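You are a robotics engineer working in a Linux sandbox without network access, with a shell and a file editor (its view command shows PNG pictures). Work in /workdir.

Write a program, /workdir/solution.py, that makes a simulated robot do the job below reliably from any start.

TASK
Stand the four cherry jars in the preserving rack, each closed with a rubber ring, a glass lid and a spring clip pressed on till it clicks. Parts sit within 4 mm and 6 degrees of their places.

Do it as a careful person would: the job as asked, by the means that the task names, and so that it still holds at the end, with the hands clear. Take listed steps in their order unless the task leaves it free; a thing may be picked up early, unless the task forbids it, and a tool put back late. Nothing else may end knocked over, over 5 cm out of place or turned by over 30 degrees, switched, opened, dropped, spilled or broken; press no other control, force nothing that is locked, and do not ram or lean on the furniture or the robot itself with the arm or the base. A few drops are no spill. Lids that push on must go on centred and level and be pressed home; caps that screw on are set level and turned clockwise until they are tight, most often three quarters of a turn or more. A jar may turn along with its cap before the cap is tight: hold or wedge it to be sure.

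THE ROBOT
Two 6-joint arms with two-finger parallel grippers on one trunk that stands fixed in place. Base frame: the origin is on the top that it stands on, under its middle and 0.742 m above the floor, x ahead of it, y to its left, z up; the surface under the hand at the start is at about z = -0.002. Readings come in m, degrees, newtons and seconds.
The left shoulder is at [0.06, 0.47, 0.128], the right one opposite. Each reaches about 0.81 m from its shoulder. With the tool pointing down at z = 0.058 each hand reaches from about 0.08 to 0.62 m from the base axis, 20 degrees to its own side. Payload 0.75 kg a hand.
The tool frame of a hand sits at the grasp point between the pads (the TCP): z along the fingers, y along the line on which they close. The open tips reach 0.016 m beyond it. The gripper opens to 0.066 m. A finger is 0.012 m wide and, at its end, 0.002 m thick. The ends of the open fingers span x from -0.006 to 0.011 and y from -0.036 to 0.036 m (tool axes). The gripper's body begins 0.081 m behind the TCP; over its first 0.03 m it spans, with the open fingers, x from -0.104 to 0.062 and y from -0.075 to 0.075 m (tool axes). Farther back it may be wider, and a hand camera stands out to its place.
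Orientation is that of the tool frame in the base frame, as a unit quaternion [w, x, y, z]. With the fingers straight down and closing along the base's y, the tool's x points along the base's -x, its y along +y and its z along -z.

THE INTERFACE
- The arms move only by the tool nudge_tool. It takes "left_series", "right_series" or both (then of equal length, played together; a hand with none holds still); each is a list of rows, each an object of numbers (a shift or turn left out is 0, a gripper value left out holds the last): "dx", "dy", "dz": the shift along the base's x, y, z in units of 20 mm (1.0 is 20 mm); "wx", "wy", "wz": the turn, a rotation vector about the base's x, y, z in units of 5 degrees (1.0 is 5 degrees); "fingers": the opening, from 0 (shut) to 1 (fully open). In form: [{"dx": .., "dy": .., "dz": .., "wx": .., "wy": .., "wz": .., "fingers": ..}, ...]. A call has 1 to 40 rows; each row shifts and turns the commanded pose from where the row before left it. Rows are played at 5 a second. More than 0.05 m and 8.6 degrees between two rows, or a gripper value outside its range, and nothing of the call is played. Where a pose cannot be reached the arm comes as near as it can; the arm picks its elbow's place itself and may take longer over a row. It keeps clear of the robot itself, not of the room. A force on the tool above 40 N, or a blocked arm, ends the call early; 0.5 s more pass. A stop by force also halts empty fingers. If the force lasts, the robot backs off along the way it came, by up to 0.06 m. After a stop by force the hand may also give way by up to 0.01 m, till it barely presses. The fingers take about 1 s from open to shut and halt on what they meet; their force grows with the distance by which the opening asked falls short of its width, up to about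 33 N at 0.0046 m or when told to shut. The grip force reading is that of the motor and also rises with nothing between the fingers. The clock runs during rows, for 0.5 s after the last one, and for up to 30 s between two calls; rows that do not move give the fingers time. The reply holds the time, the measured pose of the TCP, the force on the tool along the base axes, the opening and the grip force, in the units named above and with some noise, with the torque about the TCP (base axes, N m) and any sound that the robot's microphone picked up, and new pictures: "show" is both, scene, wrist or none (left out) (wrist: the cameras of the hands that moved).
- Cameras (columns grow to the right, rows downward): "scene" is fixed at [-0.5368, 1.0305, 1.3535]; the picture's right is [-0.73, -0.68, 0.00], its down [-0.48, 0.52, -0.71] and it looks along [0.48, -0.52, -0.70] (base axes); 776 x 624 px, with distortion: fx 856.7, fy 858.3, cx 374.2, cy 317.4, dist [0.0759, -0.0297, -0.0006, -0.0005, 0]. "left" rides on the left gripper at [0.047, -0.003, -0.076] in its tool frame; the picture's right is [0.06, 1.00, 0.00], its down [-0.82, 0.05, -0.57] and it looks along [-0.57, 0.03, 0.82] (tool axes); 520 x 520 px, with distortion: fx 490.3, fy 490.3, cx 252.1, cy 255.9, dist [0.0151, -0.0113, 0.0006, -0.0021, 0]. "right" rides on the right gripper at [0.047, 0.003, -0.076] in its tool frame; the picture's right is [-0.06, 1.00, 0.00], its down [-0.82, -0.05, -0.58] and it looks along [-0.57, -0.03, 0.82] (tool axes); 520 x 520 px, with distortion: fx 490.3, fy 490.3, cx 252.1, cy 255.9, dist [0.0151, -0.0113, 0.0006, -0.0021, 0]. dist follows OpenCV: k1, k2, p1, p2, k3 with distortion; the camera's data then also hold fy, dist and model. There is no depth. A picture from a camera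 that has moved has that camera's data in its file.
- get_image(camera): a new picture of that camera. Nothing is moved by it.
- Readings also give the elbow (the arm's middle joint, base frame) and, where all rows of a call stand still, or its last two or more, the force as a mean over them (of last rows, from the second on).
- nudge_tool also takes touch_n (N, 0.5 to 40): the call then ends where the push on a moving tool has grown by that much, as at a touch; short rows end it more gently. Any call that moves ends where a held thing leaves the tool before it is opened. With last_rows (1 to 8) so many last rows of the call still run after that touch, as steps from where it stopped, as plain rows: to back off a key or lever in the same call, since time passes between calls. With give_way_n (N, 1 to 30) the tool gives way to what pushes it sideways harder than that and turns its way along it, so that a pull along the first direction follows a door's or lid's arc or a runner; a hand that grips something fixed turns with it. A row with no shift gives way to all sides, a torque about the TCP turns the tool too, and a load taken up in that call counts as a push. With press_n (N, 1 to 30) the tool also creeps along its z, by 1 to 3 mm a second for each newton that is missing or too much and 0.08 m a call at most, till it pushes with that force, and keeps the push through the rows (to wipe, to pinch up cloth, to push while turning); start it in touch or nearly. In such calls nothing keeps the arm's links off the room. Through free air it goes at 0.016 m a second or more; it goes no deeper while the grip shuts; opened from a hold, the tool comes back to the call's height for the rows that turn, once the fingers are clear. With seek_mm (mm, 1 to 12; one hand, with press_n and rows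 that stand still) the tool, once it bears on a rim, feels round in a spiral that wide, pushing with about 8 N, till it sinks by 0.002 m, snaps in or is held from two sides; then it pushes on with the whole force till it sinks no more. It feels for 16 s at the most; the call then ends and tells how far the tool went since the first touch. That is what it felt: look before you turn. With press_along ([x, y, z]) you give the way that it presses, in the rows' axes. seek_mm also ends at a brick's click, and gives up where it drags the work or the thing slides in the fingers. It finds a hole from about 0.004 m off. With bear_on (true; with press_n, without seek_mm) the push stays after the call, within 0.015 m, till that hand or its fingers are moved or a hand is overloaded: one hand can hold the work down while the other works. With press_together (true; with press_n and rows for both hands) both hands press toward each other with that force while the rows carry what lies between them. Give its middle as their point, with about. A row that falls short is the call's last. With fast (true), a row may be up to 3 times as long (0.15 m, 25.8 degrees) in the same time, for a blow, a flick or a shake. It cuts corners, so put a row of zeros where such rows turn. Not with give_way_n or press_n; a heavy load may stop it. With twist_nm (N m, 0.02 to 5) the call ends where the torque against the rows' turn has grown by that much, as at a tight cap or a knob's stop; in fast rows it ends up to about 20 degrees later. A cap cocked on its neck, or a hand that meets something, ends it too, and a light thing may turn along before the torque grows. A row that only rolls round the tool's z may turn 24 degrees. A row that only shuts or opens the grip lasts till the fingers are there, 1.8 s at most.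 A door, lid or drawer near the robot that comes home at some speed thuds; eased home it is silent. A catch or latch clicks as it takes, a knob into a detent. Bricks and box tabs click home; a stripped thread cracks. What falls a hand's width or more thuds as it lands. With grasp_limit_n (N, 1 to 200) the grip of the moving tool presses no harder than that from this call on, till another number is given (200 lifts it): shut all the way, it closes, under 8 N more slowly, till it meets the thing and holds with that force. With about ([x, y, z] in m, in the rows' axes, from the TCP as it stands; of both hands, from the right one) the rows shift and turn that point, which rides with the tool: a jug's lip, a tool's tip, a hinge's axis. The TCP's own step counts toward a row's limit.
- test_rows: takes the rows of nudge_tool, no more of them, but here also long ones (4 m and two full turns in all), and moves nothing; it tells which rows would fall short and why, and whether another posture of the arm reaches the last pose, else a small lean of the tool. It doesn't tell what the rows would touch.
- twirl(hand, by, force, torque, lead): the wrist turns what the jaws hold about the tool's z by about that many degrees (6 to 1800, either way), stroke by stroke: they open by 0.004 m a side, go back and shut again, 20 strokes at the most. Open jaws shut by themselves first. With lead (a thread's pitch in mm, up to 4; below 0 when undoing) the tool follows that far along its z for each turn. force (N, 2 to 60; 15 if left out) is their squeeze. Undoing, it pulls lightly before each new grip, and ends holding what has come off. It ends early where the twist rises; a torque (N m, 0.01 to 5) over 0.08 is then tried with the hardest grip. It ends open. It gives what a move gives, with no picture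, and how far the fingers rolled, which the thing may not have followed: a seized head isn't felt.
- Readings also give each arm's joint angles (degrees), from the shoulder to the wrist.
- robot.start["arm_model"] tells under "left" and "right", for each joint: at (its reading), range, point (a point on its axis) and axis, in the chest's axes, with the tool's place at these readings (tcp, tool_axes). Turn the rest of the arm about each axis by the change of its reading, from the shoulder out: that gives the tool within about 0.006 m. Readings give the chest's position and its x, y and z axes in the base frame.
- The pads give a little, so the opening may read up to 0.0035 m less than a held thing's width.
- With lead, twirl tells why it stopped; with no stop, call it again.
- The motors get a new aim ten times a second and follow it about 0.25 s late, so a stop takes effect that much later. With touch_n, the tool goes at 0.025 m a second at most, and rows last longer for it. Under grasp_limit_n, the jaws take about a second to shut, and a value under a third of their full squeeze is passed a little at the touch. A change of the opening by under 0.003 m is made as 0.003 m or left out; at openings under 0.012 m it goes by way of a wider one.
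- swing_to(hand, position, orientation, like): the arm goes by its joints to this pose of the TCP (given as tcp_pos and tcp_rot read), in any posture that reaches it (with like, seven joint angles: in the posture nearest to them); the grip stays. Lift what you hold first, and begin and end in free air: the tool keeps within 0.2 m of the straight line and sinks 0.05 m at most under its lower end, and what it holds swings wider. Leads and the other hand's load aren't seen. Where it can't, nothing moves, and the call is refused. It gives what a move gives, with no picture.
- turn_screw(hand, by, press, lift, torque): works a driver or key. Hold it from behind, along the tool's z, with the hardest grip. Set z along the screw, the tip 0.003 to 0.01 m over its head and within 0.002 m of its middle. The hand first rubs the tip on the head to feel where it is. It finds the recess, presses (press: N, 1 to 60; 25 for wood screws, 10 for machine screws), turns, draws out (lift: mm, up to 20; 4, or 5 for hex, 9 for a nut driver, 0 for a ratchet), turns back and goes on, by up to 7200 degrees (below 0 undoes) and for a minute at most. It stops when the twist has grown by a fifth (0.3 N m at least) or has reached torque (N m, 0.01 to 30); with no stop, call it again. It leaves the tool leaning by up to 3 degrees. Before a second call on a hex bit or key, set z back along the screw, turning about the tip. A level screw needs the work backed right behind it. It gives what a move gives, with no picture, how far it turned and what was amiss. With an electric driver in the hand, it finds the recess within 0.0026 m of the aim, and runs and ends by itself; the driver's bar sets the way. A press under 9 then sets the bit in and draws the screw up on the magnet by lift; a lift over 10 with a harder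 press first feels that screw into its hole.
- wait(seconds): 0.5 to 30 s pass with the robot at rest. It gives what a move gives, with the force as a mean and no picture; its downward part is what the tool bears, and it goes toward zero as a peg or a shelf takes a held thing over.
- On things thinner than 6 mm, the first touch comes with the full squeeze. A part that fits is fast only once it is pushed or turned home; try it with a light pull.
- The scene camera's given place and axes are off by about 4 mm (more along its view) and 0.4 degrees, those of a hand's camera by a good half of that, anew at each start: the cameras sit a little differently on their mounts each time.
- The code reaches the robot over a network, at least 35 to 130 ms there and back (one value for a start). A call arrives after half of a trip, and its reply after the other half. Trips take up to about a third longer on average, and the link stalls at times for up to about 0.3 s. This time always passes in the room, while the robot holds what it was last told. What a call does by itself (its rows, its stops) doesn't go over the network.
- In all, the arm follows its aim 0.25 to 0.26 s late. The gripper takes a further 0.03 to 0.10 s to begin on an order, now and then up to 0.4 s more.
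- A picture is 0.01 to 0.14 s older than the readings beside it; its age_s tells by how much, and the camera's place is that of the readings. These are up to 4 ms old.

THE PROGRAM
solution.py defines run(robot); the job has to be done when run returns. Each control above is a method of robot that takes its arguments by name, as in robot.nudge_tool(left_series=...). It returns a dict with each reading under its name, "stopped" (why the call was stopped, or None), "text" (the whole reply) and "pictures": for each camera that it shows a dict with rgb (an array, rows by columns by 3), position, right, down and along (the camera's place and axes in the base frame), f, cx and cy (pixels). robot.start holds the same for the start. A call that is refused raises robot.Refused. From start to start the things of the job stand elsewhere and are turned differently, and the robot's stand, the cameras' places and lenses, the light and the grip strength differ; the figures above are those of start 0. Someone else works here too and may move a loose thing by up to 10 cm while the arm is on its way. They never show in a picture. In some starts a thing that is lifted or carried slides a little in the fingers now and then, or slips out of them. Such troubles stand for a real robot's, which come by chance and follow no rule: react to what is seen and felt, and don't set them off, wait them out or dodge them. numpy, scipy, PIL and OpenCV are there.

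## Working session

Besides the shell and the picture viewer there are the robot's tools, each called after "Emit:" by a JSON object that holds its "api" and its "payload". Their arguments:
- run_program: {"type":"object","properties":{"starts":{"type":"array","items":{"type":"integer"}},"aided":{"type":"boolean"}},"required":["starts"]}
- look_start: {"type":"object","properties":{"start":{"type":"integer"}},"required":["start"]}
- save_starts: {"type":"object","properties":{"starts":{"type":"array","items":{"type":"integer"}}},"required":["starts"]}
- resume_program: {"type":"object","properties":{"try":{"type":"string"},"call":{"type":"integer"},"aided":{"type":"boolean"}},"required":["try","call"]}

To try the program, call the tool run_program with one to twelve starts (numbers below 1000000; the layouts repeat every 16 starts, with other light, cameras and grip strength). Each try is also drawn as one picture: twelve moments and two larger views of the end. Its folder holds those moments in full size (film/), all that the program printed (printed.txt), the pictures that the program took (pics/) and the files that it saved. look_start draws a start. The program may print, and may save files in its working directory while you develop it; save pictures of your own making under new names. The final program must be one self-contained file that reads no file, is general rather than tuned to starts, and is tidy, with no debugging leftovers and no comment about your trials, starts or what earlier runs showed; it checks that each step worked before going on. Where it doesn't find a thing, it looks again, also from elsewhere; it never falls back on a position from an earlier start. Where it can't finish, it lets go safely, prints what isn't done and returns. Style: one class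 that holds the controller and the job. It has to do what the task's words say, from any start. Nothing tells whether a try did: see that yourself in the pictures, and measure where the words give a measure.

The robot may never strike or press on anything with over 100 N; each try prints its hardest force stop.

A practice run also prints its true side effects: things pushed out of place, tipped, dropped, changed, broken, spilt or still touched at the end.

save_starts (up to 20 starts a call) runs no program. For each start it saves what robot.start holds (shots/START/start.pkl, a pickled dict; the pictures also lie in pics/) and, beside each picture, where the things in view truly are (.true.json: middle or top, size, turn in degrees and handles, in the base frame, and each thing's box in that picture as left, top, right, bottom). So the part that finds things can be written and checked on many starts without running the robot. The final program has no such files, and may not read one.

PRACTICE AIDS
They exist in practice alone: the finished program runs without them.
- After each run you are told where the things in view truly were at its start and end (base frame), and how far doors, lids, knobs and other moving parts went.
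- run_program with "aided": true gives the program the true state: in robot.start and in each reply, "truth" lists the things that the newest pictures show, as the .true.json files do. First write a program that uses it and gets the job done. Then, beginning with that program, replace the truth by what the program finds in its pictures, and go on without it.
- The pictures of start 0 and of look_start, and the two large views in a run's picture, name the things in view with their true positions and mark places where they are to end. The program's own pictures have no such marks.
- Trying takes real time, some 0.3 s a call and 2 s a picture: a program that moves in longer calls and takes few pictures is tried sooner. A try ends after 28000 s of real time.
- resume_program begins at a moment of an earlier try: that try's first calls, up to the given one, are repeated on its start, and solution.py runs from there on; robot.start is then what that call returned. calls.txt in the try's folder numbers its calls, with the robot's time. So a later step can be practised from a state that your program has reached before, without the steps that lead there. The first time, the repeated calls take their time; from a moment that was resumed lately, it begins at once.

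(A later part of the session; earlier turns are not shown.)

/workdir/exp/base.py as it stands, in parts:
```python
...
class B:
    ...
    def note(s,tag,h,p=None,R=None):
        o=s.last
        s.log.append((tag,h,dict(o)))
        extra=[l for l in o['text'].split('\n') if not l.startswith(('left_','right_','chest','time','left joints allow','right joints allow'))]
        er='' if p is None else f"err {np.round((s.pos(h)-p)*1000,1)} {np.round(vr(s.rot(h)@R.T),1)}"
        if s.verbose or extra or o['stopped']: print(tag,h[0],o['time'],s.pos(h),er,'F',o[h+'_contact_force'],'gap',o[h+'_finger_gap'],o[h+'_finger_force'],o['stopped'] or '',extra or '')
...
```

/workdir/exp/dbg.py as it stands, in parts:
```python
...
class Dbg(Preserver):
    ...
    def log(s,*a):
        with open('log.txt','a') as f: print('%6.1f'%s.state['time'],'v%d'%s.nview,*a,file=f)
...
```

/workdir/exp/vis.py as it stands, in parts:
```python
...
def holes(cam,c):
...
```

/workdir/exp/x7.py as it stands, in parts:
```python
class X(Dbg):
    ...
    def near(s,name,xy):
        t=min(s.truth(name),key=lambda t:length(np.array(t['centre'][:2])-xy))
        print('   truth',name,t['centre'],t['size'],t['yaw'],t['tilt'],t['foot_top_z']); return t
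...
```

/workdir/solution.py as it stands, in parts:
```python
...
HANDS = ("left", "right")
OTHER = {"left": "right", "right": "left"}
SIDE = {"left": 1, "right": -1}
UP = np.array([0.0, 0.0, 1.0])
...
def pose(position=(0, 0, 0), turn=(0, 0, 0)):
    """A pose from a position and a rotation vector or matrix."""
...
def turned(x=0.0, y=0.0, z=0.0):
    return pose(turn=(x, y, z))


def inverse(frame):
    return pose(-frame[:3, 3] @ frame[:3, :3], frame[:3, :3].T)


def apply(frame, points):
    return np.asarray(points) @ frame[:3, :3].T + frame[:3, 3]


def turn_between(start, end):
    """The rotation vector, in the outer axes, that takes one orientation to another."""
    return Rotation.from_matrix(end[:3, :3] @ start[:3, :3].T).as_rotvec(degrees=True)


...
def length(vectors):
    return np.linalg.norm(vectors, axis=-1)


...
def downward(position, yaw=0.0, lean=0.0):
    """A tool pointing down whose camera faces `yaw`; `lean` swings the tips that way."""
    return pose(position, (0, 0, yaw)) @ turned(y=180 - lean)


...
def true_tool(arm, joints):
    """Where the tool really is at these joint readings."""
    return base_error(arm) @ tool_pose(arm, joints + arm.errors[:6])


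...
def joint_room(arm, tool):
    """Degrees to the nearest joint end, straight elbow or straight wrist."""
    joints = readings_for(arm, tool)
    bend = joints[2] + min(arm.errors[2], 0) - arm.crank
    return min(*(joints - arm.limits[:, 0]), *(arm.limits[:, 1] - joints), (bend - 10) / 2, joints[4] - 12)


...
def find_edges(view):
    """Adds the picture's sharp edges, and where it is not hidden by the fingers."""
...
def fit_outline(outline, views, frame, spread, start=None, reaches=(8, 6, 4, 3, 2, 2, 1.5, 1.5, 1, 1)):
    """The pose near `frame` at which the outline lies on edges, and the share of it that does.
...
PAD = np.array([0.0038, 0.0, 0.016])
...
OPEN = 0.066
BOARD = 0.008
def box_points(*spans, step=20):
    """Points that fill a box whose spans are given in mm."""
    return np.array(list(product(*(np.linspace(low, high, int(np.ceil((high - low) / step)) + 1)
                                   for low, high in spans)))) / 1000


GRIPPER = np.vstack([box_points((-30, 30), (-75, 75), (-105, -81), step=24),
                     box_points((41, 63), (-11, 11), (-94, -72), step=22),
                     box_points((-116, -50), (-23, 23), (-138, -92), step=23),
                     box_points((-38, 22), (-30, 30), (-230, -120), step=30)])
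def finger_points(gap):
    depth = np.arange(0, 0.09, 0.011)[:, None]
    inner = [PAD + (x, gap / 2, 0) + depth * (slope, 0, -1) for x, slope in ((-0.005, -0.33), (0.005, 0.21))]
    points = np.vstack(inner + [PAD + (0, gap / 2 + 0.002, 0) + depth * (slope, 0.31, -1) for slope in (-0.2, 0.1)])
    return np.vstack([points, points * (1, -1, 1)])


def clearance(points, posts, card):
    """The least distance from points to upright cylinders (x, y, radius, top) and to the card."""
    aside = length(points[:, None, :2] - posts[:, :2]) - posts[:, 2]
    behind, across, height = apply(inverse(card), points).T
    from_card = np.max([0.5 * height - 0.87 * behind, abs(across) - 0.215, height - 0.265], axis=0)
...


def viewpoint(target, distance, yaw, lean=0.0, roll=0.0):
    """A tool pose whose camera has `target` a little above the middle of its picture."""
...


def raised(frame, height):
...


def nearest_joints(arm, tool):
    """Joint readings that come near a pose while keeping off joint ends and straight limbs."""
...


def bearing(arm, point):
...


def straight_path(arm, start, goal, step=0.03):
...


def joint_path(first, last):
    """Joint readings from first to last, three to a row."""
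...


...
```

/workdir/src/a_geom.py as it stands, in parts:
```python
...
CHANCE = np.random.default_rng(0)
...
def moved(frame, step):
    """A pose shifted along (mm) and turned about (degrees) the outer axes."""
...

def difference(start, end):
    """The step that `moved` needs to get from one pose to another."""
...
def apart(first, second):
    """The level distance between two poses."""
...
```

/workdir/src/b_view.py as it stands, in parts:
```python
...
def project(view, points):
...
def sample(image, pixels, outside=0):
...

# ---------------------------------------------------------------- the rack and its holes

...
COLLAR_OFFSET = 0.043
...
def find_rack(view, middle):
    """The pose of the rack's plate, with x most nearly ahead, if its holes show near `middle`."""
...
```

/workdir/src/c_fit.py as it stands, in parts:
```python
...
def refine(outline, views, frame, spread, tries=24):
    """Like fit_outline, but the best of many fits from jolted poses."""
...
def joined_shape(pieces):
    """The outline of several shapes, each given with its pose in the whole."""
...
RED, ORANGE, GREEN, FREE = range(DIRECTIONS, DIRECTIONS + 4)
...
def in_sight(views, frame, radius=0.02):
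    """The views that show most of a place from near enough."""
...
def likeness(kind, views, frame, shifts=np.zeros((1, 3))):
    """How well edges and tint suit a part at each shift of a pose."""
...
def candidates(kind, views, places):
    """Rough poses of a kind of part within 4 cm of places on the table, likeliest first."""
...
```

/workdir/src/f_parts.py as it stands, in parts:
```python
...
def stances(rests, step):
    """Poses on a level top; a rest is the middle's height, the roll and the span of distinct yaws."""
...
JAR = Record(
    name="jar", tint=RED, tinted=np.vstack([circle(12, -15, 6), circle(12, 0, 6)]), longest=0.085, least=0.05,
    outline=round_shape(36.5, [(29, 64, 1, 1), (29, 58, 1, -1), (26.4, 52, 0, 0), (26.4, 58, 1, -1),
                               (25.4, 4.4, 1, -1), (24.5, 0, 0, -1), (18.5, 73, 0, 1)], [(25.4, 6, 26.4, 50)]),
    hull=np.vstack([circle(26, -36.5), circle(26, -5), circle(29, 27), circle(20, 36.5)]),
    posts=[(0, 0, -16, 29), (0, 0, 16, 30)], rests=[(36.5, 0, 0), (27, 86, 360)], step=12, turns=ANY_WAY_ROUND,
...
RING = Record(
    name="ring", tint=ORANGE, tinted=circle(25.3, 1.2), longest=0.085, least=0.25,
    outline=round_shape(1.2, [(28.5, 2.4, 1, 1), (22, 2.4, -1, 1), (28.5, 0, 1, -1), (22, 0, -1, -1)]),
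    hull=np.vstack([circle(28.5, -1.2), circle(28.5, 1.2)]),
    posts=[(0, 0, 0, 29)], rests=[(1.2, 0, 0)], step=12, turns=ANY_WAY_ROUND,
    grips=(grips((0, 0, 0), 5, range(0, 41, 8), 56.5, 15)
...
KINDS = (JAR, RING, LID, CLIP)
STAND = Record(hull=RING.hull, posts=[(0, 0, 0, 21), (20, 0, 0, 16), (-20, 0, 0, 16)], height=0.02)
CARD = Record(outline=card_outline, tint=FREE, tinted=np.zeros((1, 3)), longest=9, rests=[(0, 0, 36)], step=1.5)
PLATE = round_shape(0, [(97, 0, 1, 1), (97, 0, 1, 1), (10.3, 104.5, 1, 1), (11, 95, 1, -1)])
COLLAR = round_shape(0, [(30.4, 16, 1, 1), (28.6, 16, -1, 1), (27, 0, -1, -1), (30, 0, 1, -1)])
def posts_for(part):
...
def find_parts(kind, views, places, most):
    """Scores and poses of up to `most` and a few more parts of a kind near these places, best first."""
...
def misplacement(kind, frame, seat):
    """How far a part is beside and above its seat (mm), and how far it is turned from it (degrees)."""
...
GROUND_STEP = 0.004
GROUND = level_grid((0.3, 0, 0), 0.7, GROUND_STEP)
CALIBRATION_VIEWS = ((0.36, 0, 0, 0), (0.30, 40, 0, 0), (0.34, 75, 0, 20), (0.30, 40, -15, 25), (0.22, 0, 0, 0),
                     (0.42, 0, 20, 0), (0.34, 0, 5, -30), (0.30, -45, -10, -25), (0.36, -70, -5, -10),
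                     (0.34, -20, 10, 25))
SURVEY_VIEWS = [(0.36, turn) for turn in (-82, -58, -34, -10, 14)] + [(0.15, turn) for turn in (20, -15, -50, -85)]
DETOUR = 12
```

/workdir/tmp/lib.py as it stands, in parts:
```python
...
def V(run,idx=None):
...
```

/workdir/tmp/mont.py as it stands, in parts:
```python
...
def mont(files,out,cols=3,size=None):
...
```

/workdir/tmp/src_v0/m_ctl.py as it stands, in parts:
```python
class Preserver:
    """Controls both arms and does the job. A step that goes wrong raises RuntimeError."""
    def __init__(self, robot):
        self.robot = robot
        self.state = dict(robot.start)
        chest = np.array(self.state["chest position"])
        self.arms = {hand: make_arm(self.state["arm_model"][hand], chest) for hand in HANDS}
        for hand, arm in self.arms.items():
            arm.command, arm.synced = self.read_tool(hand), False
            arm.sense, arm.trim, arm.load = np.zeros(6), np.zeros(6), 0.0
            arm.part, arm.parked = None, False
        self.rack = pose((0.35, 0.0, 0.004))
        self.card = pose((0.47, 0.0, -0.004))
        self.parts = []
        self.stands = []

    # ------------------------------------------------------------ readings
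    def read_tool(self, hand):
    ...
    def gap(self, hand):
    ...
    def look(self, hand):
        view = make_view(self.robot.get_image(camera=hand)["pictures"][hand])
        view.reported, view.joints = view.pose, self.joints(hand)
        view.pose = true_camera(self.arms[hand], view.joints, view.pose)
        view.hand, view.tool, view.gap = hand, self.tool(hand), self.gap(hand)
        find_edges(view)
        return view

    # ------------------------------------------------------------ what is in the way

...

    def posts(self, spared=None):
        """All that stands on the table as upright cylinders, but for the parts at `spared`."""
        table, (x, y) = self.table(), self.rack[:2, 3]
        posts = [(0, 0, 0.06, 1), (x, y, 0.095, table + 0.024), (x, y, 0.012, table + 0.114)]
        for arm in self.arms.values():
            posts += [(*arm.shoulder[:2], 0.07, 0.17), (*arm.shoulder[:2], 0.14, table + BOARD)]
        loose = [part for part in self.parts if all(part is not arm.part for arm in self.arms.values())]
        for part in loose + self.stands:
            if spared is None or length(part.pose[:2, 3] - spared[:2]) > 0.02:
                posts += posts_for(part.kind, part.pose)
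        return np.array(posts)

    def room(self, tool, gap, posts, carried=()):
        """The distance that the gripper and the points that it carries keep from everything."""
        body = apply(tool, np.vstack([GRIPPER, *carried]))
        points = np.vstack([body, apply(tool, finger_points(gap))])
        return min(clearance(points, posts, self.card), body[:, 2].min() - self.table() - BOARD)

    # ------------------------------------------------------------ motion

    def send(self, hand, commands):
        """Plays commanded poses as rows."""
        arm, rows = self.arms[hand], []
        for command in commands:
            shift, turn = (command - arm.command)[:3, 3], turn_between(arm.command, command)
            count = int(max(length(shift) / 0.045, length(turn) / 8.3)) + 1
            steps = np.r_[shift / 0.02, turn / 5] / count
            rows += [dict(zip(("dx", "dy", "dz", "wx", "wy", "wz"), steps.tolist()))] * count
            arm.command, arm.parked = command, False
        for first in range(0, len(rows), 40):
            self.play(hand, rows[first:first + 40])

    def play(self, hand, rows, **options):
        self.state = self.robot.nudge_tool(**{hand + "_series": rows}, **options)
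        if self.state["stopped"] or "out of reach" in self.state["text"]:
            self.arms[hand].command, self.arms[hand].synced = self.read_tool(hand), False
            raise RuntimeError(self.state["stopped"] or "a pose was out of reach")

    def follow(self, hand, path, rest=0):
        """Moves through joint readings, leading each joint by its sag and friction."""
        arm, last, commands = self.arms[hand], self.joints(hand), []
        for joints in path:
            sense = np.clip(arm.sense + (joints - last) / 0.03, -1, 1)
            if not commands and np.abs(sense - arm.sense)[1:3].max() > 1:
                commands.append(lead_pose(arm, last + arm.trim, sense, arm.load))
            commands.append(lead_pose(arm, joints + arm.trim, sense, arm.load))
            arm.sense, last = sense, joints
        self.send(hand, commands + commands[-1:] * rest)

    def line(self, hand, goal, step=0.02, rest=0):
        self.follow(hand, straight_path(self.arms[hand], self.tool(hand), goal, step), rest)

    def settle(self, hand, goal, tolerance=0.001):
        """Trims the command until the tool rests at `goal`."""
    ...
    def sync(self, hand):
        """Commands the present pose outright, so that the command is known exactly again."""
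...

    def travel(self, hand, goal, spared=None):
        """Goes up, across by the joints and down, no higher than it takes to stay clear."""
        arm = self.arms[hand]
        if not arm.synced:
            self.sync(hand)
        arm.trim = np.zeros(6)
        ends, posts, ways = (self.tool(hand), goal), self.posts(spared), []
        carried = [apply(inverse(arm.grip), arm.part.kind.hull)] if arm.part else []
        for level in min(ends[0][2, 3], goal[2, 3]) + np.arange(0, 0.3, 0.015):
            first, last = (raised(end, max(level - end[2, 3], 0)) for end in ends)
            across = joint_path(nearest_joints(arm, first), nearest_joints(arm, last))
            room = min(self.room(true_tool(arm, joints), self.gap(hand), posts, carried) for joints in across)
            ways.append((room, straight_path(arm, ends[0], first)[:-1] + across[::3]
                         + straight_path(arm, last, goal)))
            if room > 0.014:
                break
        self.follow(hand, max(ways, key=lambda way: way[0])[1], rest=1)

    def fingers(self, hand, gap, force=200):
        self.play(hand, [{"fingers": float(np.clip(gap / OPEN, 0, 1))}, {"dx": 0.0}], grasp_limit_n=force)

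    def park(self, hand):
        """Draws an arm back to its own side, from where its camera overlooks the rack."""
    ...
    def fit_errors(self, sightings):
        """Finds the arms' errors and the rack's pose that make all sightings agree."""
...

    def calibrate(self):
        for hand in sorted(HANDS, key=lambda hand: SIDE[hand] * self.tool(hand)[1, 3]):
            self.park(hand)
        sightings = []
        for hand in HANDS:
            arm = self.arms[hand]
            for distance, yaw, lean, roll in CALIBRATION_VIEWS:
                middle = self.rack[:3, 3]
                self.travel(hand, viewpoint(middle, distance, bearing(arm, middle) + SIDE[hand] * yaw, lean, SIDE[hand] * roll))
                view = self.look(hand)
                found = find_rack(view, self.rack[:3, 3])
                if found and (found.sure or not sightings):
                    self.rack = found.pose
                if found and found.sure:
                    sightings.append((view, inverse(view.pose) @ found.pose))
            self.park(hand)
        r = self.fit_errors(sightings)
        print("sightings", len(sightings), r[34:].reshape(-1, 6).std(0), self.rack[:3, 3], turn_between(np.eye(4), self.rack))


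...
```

```bash
cd /workdir && sed -i '1,2d' src/f_parts.py && python3 - <<'E'
s=open('src/m_ctl.py').read()
def sub(a,b):
    global s; assert a in s,a; s=s.replace(a,b)
def cut(a,b,new):
    global s; i=s.index(a); j=s.index(b,i) if b else len(s); s=s[:i]+new+s[j:]
sub('''        self.parts = []
        self.stands = []
''','''        self.wood = np.zeros(GROUND.shape[:2], bool)
        self.parts, self.stands, self.mirages = [], [], []
        self.stacks = [Record(collar=pose((x, y, 0)), parts=[], clicked=False, failures=0)
                       for x, y in product((COLLAR_OFFSET, -COLLAR_OFFSET), repeat=2)]
        self.surveys, self.astray, self.inspector, self.heard = 0, True, None, False
''')
sub('''        find_edges(view)
        return view
''','''        find_edges(view)
        self.wood |= shows_wood(view, GROUND + self.rack[2, 3] * UP)
        return view
''')
cut('    def posts(self','    # ------------------------------------------------------------ motion','''    def level(self, points):
        """The height of the table or the board under these points."""
        cells = (points - GROUND[0, 0])[..., :2] / GROUND_STEP
        return self.table() + BOARD * sample(np.uint8(self.wood), cells)

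    def posts(self, *spared):
        """All that stands on the table as upright cylinders, but for the parts at the spared poses."""
        table, (x, y) = self.table(), self.rack[:2, 3]
        posts = [(0, 0, 0.06, 1), (x, y, 0.095, table + 0.024), (x, y, 0.012, table + 0.114)]
        posts += [(*arm.shoulder[:2], 0.07, 0.17) for arm in self.arms.values()]
        standing = [part for part in self.parts if all(part is not arm.part for arm in self.arms.values())
                    and all(apart(part.pose, frame) > 0.02 for frame in spared)]
        return np.array(posts + [post for part in standing + self.stands for post in posts_for(part)])

    def room(self, tool, gap, posts, carried=()):
        """The distance that the gripper and the points that it carries keep from everything."""
        body = apply(tool, np.vstack([GRIPPER, *carried]))
        points = np.vstack([body, apply(tool, finger_points(gap))])
        return min(clearance(points, posts, self.card), body[:, 2].min() - self.table() - BOARD)

    def strain(self, hand, tools, gap, posts):
        """A cost for how near these tool poses come to joint ends and to things; infinite if too near."""
        play = min(joint_room(self.arms[hand], tool) for tool in tools)
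        if play < 2 or SIDE[hand] * (tools[0] - self.rack)[1, 3] < -0.14:
            return np.inf
        room = min(self.room(tool, gap, posts) for tool in tools)
        return np.inf if room < 0.002 else (max(12 - play, 0) / 5) ** 2 + (max(0.018 - room, 0) / 0.006) ** 2

    def spots(self, near):
        """Free, even places on which to set a part down."""
        points = GROUND.copy()
        points[..., 2] = self.level(GROUND)
        margin = ndimage.distance_transform_edt(self.wood) + ndimage.distance_transform_edt(~self.wood)
        between_arms = (abs(GROUND[..., :2] - (0.22, 0)) < (0.12, 0.3)).all(2)
        on_board = self.wood & (abs(GROUND[..., :2] - (0.35, 0)) < (0.2, 0.5)).all(2)
        points = points[(margin * GROUND_STEP > 0.045) & (between_arms | on_board)][::7]
        posts, spots = self.posts(near), []
        for point in sorted(points, key=lambda point: apart(pose(point), near)):
            if all(length(point - spot) > 0.085 for spot in spots) and clearance(
                    point[None] - UP, posts, self.card) > 0.05 < clearance(point[None], posts, self.card):
                spots.append(point)
        return spots[:8]

''')
cut('    def play(self','    def follow','''    def play(self, hand, rows, **options):
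        self.state = self.robot.nudge_tool(**{hand + "_series": rows}, **options)
        self.heard |= "snap" in self.state["text"] or "click" in self.state["text"]
        if self.state["stopped"] or "out of reach" in self.state["text"]:
            self.arms[hand].command, self.arms[hand].synced = self.read_tool(hand), False
            raise RuntimeError(self.state["stopped"] or "a pose was out of reach")

''')
sub('''    def follow(self, hand, path, rest=0):''','''    def follow(self, hand, path):''')
sub('commands + commands[-1:] * rest','commands')
sub('''step=0.02, rest=0):
        self.follow(hand, straight_path(self.arms[hand], self.tool(hand), goal, step), rest)''','''step=0.008):
        self.follow(hand, straight_path(self.arms[hand], self.tool(hand), goal, step))''')
cut('    def travel(self','    def fingers','''    def travel(self, hand, goal):
        """Goes up, across by the joints and down, no higher than it takes to stay clear."""
        arm = self.arms[hand]
        if not arm.synced:
            self.sync(hand)
        arm.trim = np.zeros(6)
        ends, posts, ways = (self.tool(hand), goal), self.posts(), []
        carried = [apply(arm.held, arm.part.kind.hull)] if arm.part else []
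        for level in min(ends[0][2, 3], goal[2, 3]) + np.arange(0, 0.3, 0.015):
            first, last = (raised(end, max(level - end[2, 3], 0)) for end in ends)
            across = joint_path(nearest_joints(arm, first), nearest_joints(arm, last))
            room = min(self.room(true_tool(arm, joints), self.gap(hand), posts, carried) for joints in across)
            ways.append((room - 0.01 * level, straight_path(arm, ends[0], first) + across[::3] + 2 * across[-1:]
                         + straight_path(arm, last, goal, 0.02)))
            if room > 0.018:
                break
        self.follow(hand, max(ways, key=itemgetter(0))[1] + [nearest_joints(arm, goal)])

''')
cut('    def calibrate(self',None,'''    def sight_rack(self, hand, sightings):
        view = self.look(hand)
        for shift in ((0, 0, 0), (0, 0.12, 0), (0, -0.12, 0), (0.12, 0, 0), (-0.12, 0, 0)):
            found = find_rack(view, self.rack[:3, 3] + shift)
            if found and (found.sure or not sightings):
                self.rack = found.pose
            if found and found.sure:
                sightings.append((view, inverse(view.pose) @ found.pose))
                break

    def calibrate(self):
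        """Learns both arms' errors, and where rack and card stand, from the rack's pattern of holes."""
        for hand in sorted(HANDS, key=lambda hand: SIDE[hand] * self.tool(hand)[1, 3]):
            self.park(hand)
        for aside in (0, 12, -12):
            sightings = []
            for hand in HANDS:
                for distance, yaw, lean, roll in CALIBRATION_VIEWS:
                    middle, side = self.rack[:3, 3], SIDE[hand]
                    heading = bearing(self.arms[hand], middle) + side * (yaw + aside)
                    self.travel(hand, viewpoint(middle, distance, heading, lean, side * roll))
                    self.sight_rack(hand, sightings)
                self.park(hand)
            self.sight_rack(HANDS[0], sightings)
            views = [view for view, _ in sightings]
            if all(sum(view.hand == hand for view in views) >= 6 for hand in HANDS):
                if (abs(self.fit_errors(sightings)) > 15).sum() == 0:
                    behind = [self.rack[:3, 3] + (x, y, -BOARD) for x in (0.14, 0.22) for y in (-0.08, 0, 0.08)]
                    self.card = candidates(CARD, views, behind)[0][1]
                    return
        raise RuntimeError("the rack could not be measured")

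    # ------------------------------------------------------------ finding things

    def loose(self, kind):
        seated = [id(part) for stack in self.stacks for part in stack.parts]
        return [part for part in self.parts if part.kind is kind and id(part) not in seated]

    def survey(self):
        """Looks over both sides of the table, each time from other places, and lists the loose parts."""
        aside, lean = ((0, -10), (10, 0), (-10, -5))[self.surveys % 3]
        self.wood[:], self.surveys, views = False, self.surveys + 1, []
        for hand in sorted(HANDS, key=lambda hand: self.arms[hand].parked):
            self.free_hand(hand)
            for radius, turn in SURVEY_VIEWS:
                waist = pose((*self.arms[hand].shoulder[:2], 0), (0, 0, SIDE[hand] * (turn + aside)))
                self.travel(hand, waist @ downward((radius, 0, 0.25), 0, lean))
                views.append(self.look(hand))
            self.park(hand)
            views.append(self.look(hand))
        self.track_rack(in_sight(views, self.rack))
        places = box_points((20, 580), (-600, 600), (0, 0), step=80) + (self.table() + BOARD / 2) * UP
        self.parts = [part for stack in self.stacks for part in stack.parts]
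        for kind in KINDS:
            missing = len(self.stacks) - sum(part.kind is kind for part in self.parts)
            found = [(score / (1 + sum(apart(frame, mirage) < 0.02 for mirage in self.mirages)), frame)
                     for score, frame in (find_parts(kind, views, places, len(self.stacks)) if missing else ())
                     if score > kind.least / 2 and self.is_vacant(frame)]
            for _, frame in sorted(found, key=itemgetter(0), reverse=True)[:missing]:
                self.parts.append(Record(kind=kind, pose=frame, rank=apart(frame, self.rack)))
        self.stands += [Record(kind=STAND, pose=pose(ring.pose[:3, 3])) for ring in self.loose(RING)
                        if ring.pose[2, 3] > self.table() + STAND.height and self.surveys == 1]
        self.astray = False

    def is_vacant(self, frame):
        """Whether a part could be here: not on the card, and not where another one is known to be."""
        posts = np.array([(0, 0, 0.05, 1)] + [(*part.pose[:2, 3], 0.015, 1) for part in self.parts])
        return clearance(frame[None, :3, 3], posts, self.card) > 0.005

    def free_hand(self, hand):
        """Makes way for an empty hand, and opens it so that its camera sees."""
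        self.park(OTHER[hand])
        if self.gap(hand) < OPEN - 0.003:
            self.fingers(hand, OPEN)

    def close_views(self, hand, target, distance):
        """Two pictures of a place, from its left and from its right."""
        self.free_hand(hand)
        arm, posts, options = self.arms[hand], self.posts(), []
        for farther, yaw, lean in product((0, 0.04, 0.09), range(-75, 76, 25), (-15, 0, 15)):
            pair = [viewpoint(target, distance + farther, bearing(arm, target) + yaw, lean, roll) for roll in (21, -21)]
            cost = 25 * farther + (yaw / 50) ** 2 + (lean / 15) ** 2 + 0.5 * CHANCE.random()
            options.append((min(self.strain(hand, pair, OPEN, posts), 100 - 100 * farther) + cost, pair))
        views = []
        for tool in sorted(min(options, key=itemgetter(0))[1], key=lambda tool: apart(tool, self.tool(hand))):
            self.travel(hand, tool)
            views.append(self.look(hand))
        return views

    def locate(self, hand, part):
        """Measures a loose part from close by."""
        kind, views = part.kind, self.close_views(hand, part.pose[:3, 3], 0.2)
        place = np.r_[part.pose[:2, 3], self.table() + BOARD / 2]
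        found = []
        for frame in [part.pose] + [frame for _, frame in find_parts(kind, views, [place], 1)[:1]]:
            frame, share = refine(kind.outline, views, frame, (6, 6, 6, 14, 14, 14))
            found.append((share * likeness(kind, views, frame)[0], frame))
        score, frame = max(found, key=itemgetter(0))
        self.note("locate", kind.name, score=score, frame=frame)
        if score < kind.least:
            self.mirages.append(part.pose)
            self.astray = True
            raise RuntimeError(f"a {kind.name} is not where it was seen")
        part.pose = frame

    def track_rack(self, views):
        """Follows the rack with all that sits in it, and tells how far it has moved."""
        pieces = [(stack.parts[-1].kind.outline, inverse(self.rack) @ stack.parts[-1].pose) if stack.parts
                  else (COLLAR, stack.collar) for stack in self.stacks]
        outline = joined_shape(pieces + [(PLATE, pose())])
        whole = Record(outline=joined_shape([(outline, pose(turn=self.rack[:3, :3]))]), tint=FREE,
                       tinted=np.zeros((1, 3)), longest=9, rests=[(0, 0, 80)], step=8)
        places = self.rack[:3, 3] + box_points((-80, 80), (-80, 80), (0, 0), step=80)
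        starts = [frame @ pose(turn=self.rack[:3, :3]) for _, frame in candidates(whole, views, places)[:3]]
        fits = [fit_outline(outline, views, start, (9, 9, 0.01, 0.01, 0.01, 9)) for start in [self.rack] + starts]
        frame, share = max(fits, key=itemgetter(1))
        if share < 1.2 * fits[0][1]:
            frame, share = fits[0]
        shift = apart(frame, self.rack) + np.radians(length(turn_between(self.rack, frame))) * 0.06
        self.note("rack", share=share, step=difference(self.rack, frame))
        if share < 0.2:
            return 0.0
        for stack in self.stacks:
            for part in stack.parts:
                part.pose = frame @ inverse(self.rack) @ part.pose
        self.rack = frame
        return shift

    def seat(self, stack):
        """Where the next part of a stack belongs; clips lie across the rack as the card shows."""
        below = stack.parts[-1].pose if stack.parts else self.rack @ stack.collar
        height = self.rack[2, 3] + KINDS[len(stack.parts)].seat / 1000
        return pose((*below[:2, 3], height), self.rack[:3, :3]) @ turned(z=90)

    def inspect(self, hand):
        """Measures the top part of each stack; one that does not sit right counts as loose again."""
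        doubtful = [stack for stack in self.stacks if stack.parts]
        for distance in (0.25, 0.22):
            views = self.close_views(hand, apply(self.rack, 0.055 * UP), distance)
            self.track_rack(views)
            doubtful = [stack for stack in doubtful if not self.sits_right(stack, views)]
            if not doubtful:
                break
        self.inspector = hand
        for stack in doubtful:
            stack.parts.pop().rank, stack.clicked = -9, False
        if doubtful:
            raise RuntimeError("a part does not sit in its place")

    def sits_right(self, stack, views):
        part = stack.parts.pop()
        kind, seat = part.kind, self.seat(stack)
        stack.parts.append(part)
        part.pose, share = refine(kind.outline, views, seat, (4, 4, 3, 4, 4, 8), 12)
        score = share * likeness(kind, views, part.pose)[0]
        beside, above, turn = misplacement(kind, part.pose, seat)
        self.note("sits", kind.name, share=share, score=score, off=(beside, above, turn), frame=part.pose)
        return score > kind.least / 3 and beside < 3.5 and abs(above) < 3 and turn < 5

    # ------------------------------------------------------------ planning a move

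    def best_turn(self, hand, kind, grip, frame, posts):
        """Of the poses that are the same for a part, the one easiest for a grip, and its cost."""
        options, best = [], (np.inf, frame)
        for turn in kind.turns:
            tool = frame @ turn @ grip.pose
            if tool[2, 2] < -0.3 and abs(tool[2, 1]) < 0.45:
                options.append((grip.cost + (tool[2, 1] / 0.12) ** 2 + 5 * (1 + tool[2, 2]), frame @ turn, tool))
        for cost, way, tool in sorted(options, key=itemgetter(0)):
            if cost < best[0]:
                cost += self.strain(hand, [tool, tool @ BACK, raised(tool, 0.03)], grip.opening, posts)
            if cost < best[0]:
                tips = apply(tool, finger_points(grip.opening))
                cost += min(max((self.level(tips) - tips[:, 2]).max(), 0) / 0.001, 5)
                best = min(best, (cost, way), key=itemgetter(0))
        return best

    def plan(self, part, seat, chance):
        """The hand, grip and pick pose of the next move, and the pose on a spot that it leads to,
        or None if it leads straight to the seat."""
        kind, ways, posts = part.kind, list(product(HANDS, part.kind.grips)), self.posts(part.pose, seat)

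        def costs(frames):
            table = np.array([[self.best_turn(hand, kind, grip, frame, posts)[0] for hand, grip in ways]
                              for frame in frames]).reshape(-1, len(ways))
            return table + chance * CHANCE.random(table.shape)

        goals = [None]
        picks, places = costs([part.pose]), costs([seat])
        if (picks + places).min() > DETOUR + chance:
            goals += [pose(spot) @ stance for spot in self.spots(part.pose) for stance in stances(kind.rests, 30)]
            places = np.vstack([places, costs(goals[1:])])
        ahead = np.r_[0, np.full(len(goals) - 1, np.inf)][:, None]
        for _ in range(3):
            ahead[1:, 0] = DETOUR + (places[1:] + (places + ahead).min(0)).min(1)
        totals = picks + places + ahead
        if not np.isfinite(totals.min()):
            raise RuntimeError(f"a {kind.name} cannot be reached")
        goal, way = np.unravel_index(totals.argmin(), totals.shape)
        hand, grip = ways[way]
        self.note("plan", kind.name, hand, way % len(kind.grips), cost=(picks[0, way], places[goal, way], ahead[goal, 0]), goals=len(goals), frame=seat if goal == 0 else goals[goal])
        return hand, grip, self.best_turn(hand, kind, grip, part.pose, posts)[1], goals[goal]

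    # ------------------------------------------------------------ handling

    def creep(self, hand, goal, tolerance=0.001):
        """Goes slowly to a pose nearby, and tells how far above it the tool came to rest."""
        self.line(hand, goal, 0.005)
        self.settle(hand, goal, tolerance)
        return (self.tool(hand) - goal)[2, 3]

    def holds(self, hand):
        return abs(self.gap(hand) - self.arms[hand].grip.width) < 0.004

    def take(self, hand, part, grip):
        arm, kind = self.arms[hand], part.kind
        self.free_hand(hand)
        self.travel(hand, part.pose @ grip.pose @ BACK)
        frame, share = fit_outline(kind.outline, [self.look(hand)], part.pose, (2, 2, 0.2, 0.2, 0.2, 1), reaches=(4, 3, 2, 2, 2))
        self.note("pre", share=share, step=difference(part.pose, frame))
        if share < 0.08 or apart(frame, part.pose) > 0.004:
            raise RuntimeError(f"the {kind.name} has been moved")
        part.pose, goal = frame, frame @ grip.pose
        if grip.opening < OPEN:
            self.fingers(hand, grip.opening)
        self.creep(hand, goal @ pose((0, 0, -0.016)), 0.0015)
        if self.creep(hand, goal) > 0.004:
            raise RuntimeError(f"the fingers do not get round the {kind.name}")
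        self.fingers(hand, 0, grip.force)
        arm.grip, arm.origin = grip, self.tool(hand)
        if not self.holds(hand):
            raise RuntimeError(f"the {kind.name} is not between the fingers")
        meant = inverse(grip.pose)
        arm.held = moved(meant, difference(meant, inverse(arm.origin) @ part.pose) * (1, 0, 1, 0, 1, 0))
        arm.part, arm.load = part, 1.3 * (kind is JAR)
        self.line(hand, raised(arm.origin, 0.028), 0.005)

    def check_hold(self, hand):
        """Measures how the part lies in the fingers, in which it may have slid."""
        arm, view = self.arms[hand], self.look(hand)
        view.pose = inverse(view.tool) @ view.pose
        held, share = refine(arm.part.kind.outline, [view], arm.held, (5, 0.5, 5, 1, 12, 1), 12)
        before = fit_outline(arm.part.kind.outline, [view], arm.held, (1, 0.5, 0.5, 0.3, 0.3, 0.3))
        self.note("held", share=share, step=difference(arm.held, held), before=before[1], step0=difference(arm.held, before[0]))
        if not self.holds(hand):
            raise RuntimeError(f"the {arm.part.kind.name} has slipped out")
        if share > 0.15:
            arm.held = held if share > 1.25 * before[1] else before[0]

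    def let_go(self, hand):
        arm = self.arms[hand]
        arm.part.pose = self.tool(hand) @ arm.held
        self.fingers(hand, arm.grip.opening)
        arm.part, arm.load = None, 0.0
        self.line(hand, self.tool(hand) @ BACK)

    def bring(self, hand, target, hover):
        """Carries the held part to over a target, and gives the target as it suits the grip."""
        arm = self.arms[hand]
        cost, target = self.best_turn(hand, arm.part.kind, arm.grip, target, self.posts(target))
        if not np.isfinite(cost):
            raise RuntimeError(f"the place for the {arm.part.kind.name} cannot be reached")
        self.travel(hand, raised(target, hover + 0.008) @ inverse(arm.held))
        self.check_hold(hand)
        return target

    def set_down(self, hand, target):
        self.creep(hand, self.bring(hand, target, 0.012) @ inverse(self.arms[hand].held))
        self.let_go(hand)

    def put_on(self, hand, stack):
        """Lowers the held part into its seat, and tries again a little aside where it catches."""
        arm, kind = self.arms[hand], self.arms[hand].part.kind
        for attempt in range(4):
            target = self.bring(hand, self.seat(stack), kind.hover / 1000)
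            rack = self.rack
            if self.watch_rack(hand):
                continue
            tips = apply(inverse(arm.held), finger_points(arm.grip.width))[:, 2].min()
            aside = CHANCE.normal(0, 0.0006 * attempt, 2)
            goal = pose((*aside, max(kind.ledge / 1000 - tips, 0))) @ target @ inverse(arm.held)
            self.creep(hand, raised(goal, kind.hover / 1000 - 0.003))
            if self.creep(hand, goal, 0.0012) < 0.003:
                stack.parts.append(arm.part)
                return self.let_go(hand)
            self.line(hand, raised(goal, kind.hover / 1000 + 0.008))
        raise RuntimeError(f"the {kind.name} does not go into its place")

    def watch_rack(self, hand):
        """Whether the other hand's camera shows that the rack has been moved."""
        known, poses = self.rack, [part.pose for part in self.parts]
        if self.track_rack([self.look(OTHER[hand])]) > 0.005:
            return True
        self.rack = known
        for part, frame in zip(self.parts, poses):
            part.pose = frame
        return False

    def press(self, stack):
        """Pushes on the clip's middle with shut fingertips, harder and harder until it clicks."""
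        top = apply(stack.parts[-1].pose, 0.0114 * UP)
        posts, options = self.posts(pose(top)), []
        for hand, yaw, lean in product(HANDS, range(0, 360, 15), (0, 10, 20, 30)):
            tool = downward(top, yaw, lean) @ pose(-PAD - (0.004 * (lean > 0), 0, 0))
            cost = self.strain(hand, [tool, raised(tool, 0.03)], 0, posts) + (lean / 12) ** 2
            options.append((cost + 2 * self.arms[hand].parked, hand, tool))
        _, hand, goal = min(options, key=itemgetter(0))
        self.park(OTHER[hand])
        self.fingers(hand, 0)
        self.travel(hand, raised(goal, 0.025))
        self.creep(hand, raised(goal, 0.008))
        self.line(hand, goal, 0.003)
        for push in range(8, 41, 4):
            self.arms[hand].load = -push
            self.line(hand, goal)
            self.note("push", push, self.heard, step=difference(goal, self.tool(hand)), force=self.state[hand + "_contact_force"])
            if self.heard and push >= 16:
                break
        self.arms[hand].load, stack.clicked = 0.0, self.heard
        self.line(hand, goal)
        self.line(hand, raised(goal, 0.06))
        self.inspect(hand)
        if not stack.clicked:
            stack.parts.pop().rank = -9
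            raise RuntimeError("a clip does not click")

    def recover(self):
        """Puts back what is still held, and draws the hands clear."""
        for hand, arm in self.arms.items():
            if arm.parked:
                continue
            arm.load, arm.trim = max(arm.load, 0), np.zeros(6)
            if arm.part and self.holds(hand):
                self.line(hand, raised(self.tool(hand), 0.02))
                self.travel(hand, raised(arm.origin, 0.03))
                self.creep(hand, arm.origin, 0.002)
                self.let_go(hand)
            else:
                self.astray |= arm.part is not None
                arm.part, arm.load = None, 0.0
                self.fingers(hand, self.gap(hand) + 0.016)
                self.line(hand, self.tool(hand) @ BACK)

    # ------------------------------------------------------------ the job

    def nearer_hand(self, frame):
        return min(HANDS, key=lambda hand: apart(frame, pose(self.arms[hand].shoulder)))

    def advance(self, stack):
        """Makes one move toward the next part of a stack."""
        if len(stack.parts) == len(KINDS):
            return self.press(stack)
        kind = KINDS[len(stack.parts)]
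        if self.astray or not self.loose(kind):
            self.survey()
        if not self.loose(kind):
            raise RuntimeError(f"no {kind.name} is to be seen")
        part = min(self.loose(kind), key=lambda part: part.rank)
        part.rank = max(part.rank, -0.5) + 1
        hand = self.nearer_hand(part.pose)
        if self.inspector != hand:
            self.inspect(hand)
        self.locate(hand, part)
        hand, grip, part.pose, spot = self.plan(part, self.seat(stack), stack.failures)
        self.take(hand, part, grip)
        if spot is None:
            self.heard, self.inspector = False, None
            self.put_on(hand, stack)
            self.inspect(hand)
            stack.failures = 0
        else:
            self.set_down(hand, spot)
            part.rank = -1

    def next_stack(self):
        """Of the stacks that lag behind, the one farthest from where its next part lies."""
        def order(stack):
            level = len(stack.parts) % len(KINDS)
            sources = [part.pose for part in self.loose(KINDS[level])]
            shoulders = [pose(self.arms[self.nearer_hand(source)].shoulder) for source in sources]
            return len(stack.parts) < len(KINDS), level, -sum(apart(self.rack @ stack.collar, at) for at in shoulders)

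        return min((stack for stack in self.stacks if not stack.clicked and stack.failures < 8), key=order, default=None)

    def attempt(self, step, *arguments):
        """Runs a step, and tells whether it went well."""
        try:
            step(*arguments)
        except (RuntimeError, self.robot.Refused) as trouble:
            print(f"{self.state['time']:.0f} s: {trouble}")
            self.note("TROUBLE", trouble)
            return False
        return True

    def work(self):
        if any(self.attempt(self.calibrate) for _ in range(2)):
            self.attempt(self.survey)
            for _ in range(90):
                stack = self.next_stack()
                if stack is None:
                    break
                if not self.attempt(self.advance, stack):
                    stack.failures += 1
                    any(self.attempt(self.recover) for _ in range(3))
        for hand in HANDS:
            self.attempt(self.park, hand)
        for number, stack in enumerate(self.stacks, 1):
            lacking = [kind.name for kind in KINDS[len(stack.parts):]] + ["the click"]
            print(f"Jar {number}: " + ("closed" if stack.clicked else "NOT DONE, it lacks " + ", ".join(lacking)))


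''')
open('src/m_ctl.py','w').write(s)
s=open('src/b_view.py').read()
sub('''# ---------------------------------------------------------------- the rack and its holes''','''def shows_wood(view, grid):
    """Which points of a grid have the colour of the boards."""
    red, green, blue = np.log(sample(cv2.blur(view.rgb, (5, 5)), project(view, grid)) + 6.0).transpose(2, 0, 1)
    wood = (green - blue > 0.3) & (abs(red - green - 0.33) < 0.2) & (length(grid - view.pose[:3, 3]) < 0.5)
    return ndimage.binary_opening(wood, iterations=2)


# ---------------------------------------------------------------- the rack and its holes''')
open('src/b_view.py','w').write(s)
E
cat > src/z_run.py <<'E'
def run(robot):
    Preserver(robot).work()
E
cat > build.sh <<'E'
#!/bin/bash
# no arg: final build (note lines stripped); with arg: debug build
cd /workdir
if [ -n "$1" ]; then cat src/[a-y]_*.py exp/dbg.py "$1" > solution.py; else cat src/[a-z]_*.py | grep -v '^ *self\.note(' > solution.py; fi
python3 -m py_compile solution.py
E
cd tmp; cat > w1.py <<'E'
from lib import *
ims=[]
for st in (0,3,4,5,6,10,12,14):
    v=V(f'010_start{st}',range(20,40)); rack=v[0].rack0; w=np.zeros(GROUND.shape[:2],bool); t=time.time()
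    for x in v: w|=shows_wood(x,GROUND+rack[2,3]*UP)
    print((time.time()-t)/20)
    acc=np.zeros(GROUND.shape); n=np.zeros(GROUND.shape[:2])
    for x in v:
        p=project(x,GROUND+rack[2,3]*UP); f=sample(x.free,p); acc+=sample(x.rgb,p)*f[...,None]; n+=f
    im=np.ascontiguousarray((acc/np.maximum(n,1)[...,None]).astype(np.uint8)[:,:,::-1])
    im[w^ndimage.binary_erosion(w)]=(0,255,0)
    ims.append(cv2.resize(im[:,70:290].transpose(1,0,2)[::-1,::-1],None,fx=1.5,fy=1.5))
mont(ims,'m.png',3)
E
python3 w1.py
```

```text
0.008569443225860595
0.01111537218093872
0.008771252632141114
0.008635365962982177
0.009039998054504395
0.00848454236984253
0.008755886554718017
0.008699917793273925
```

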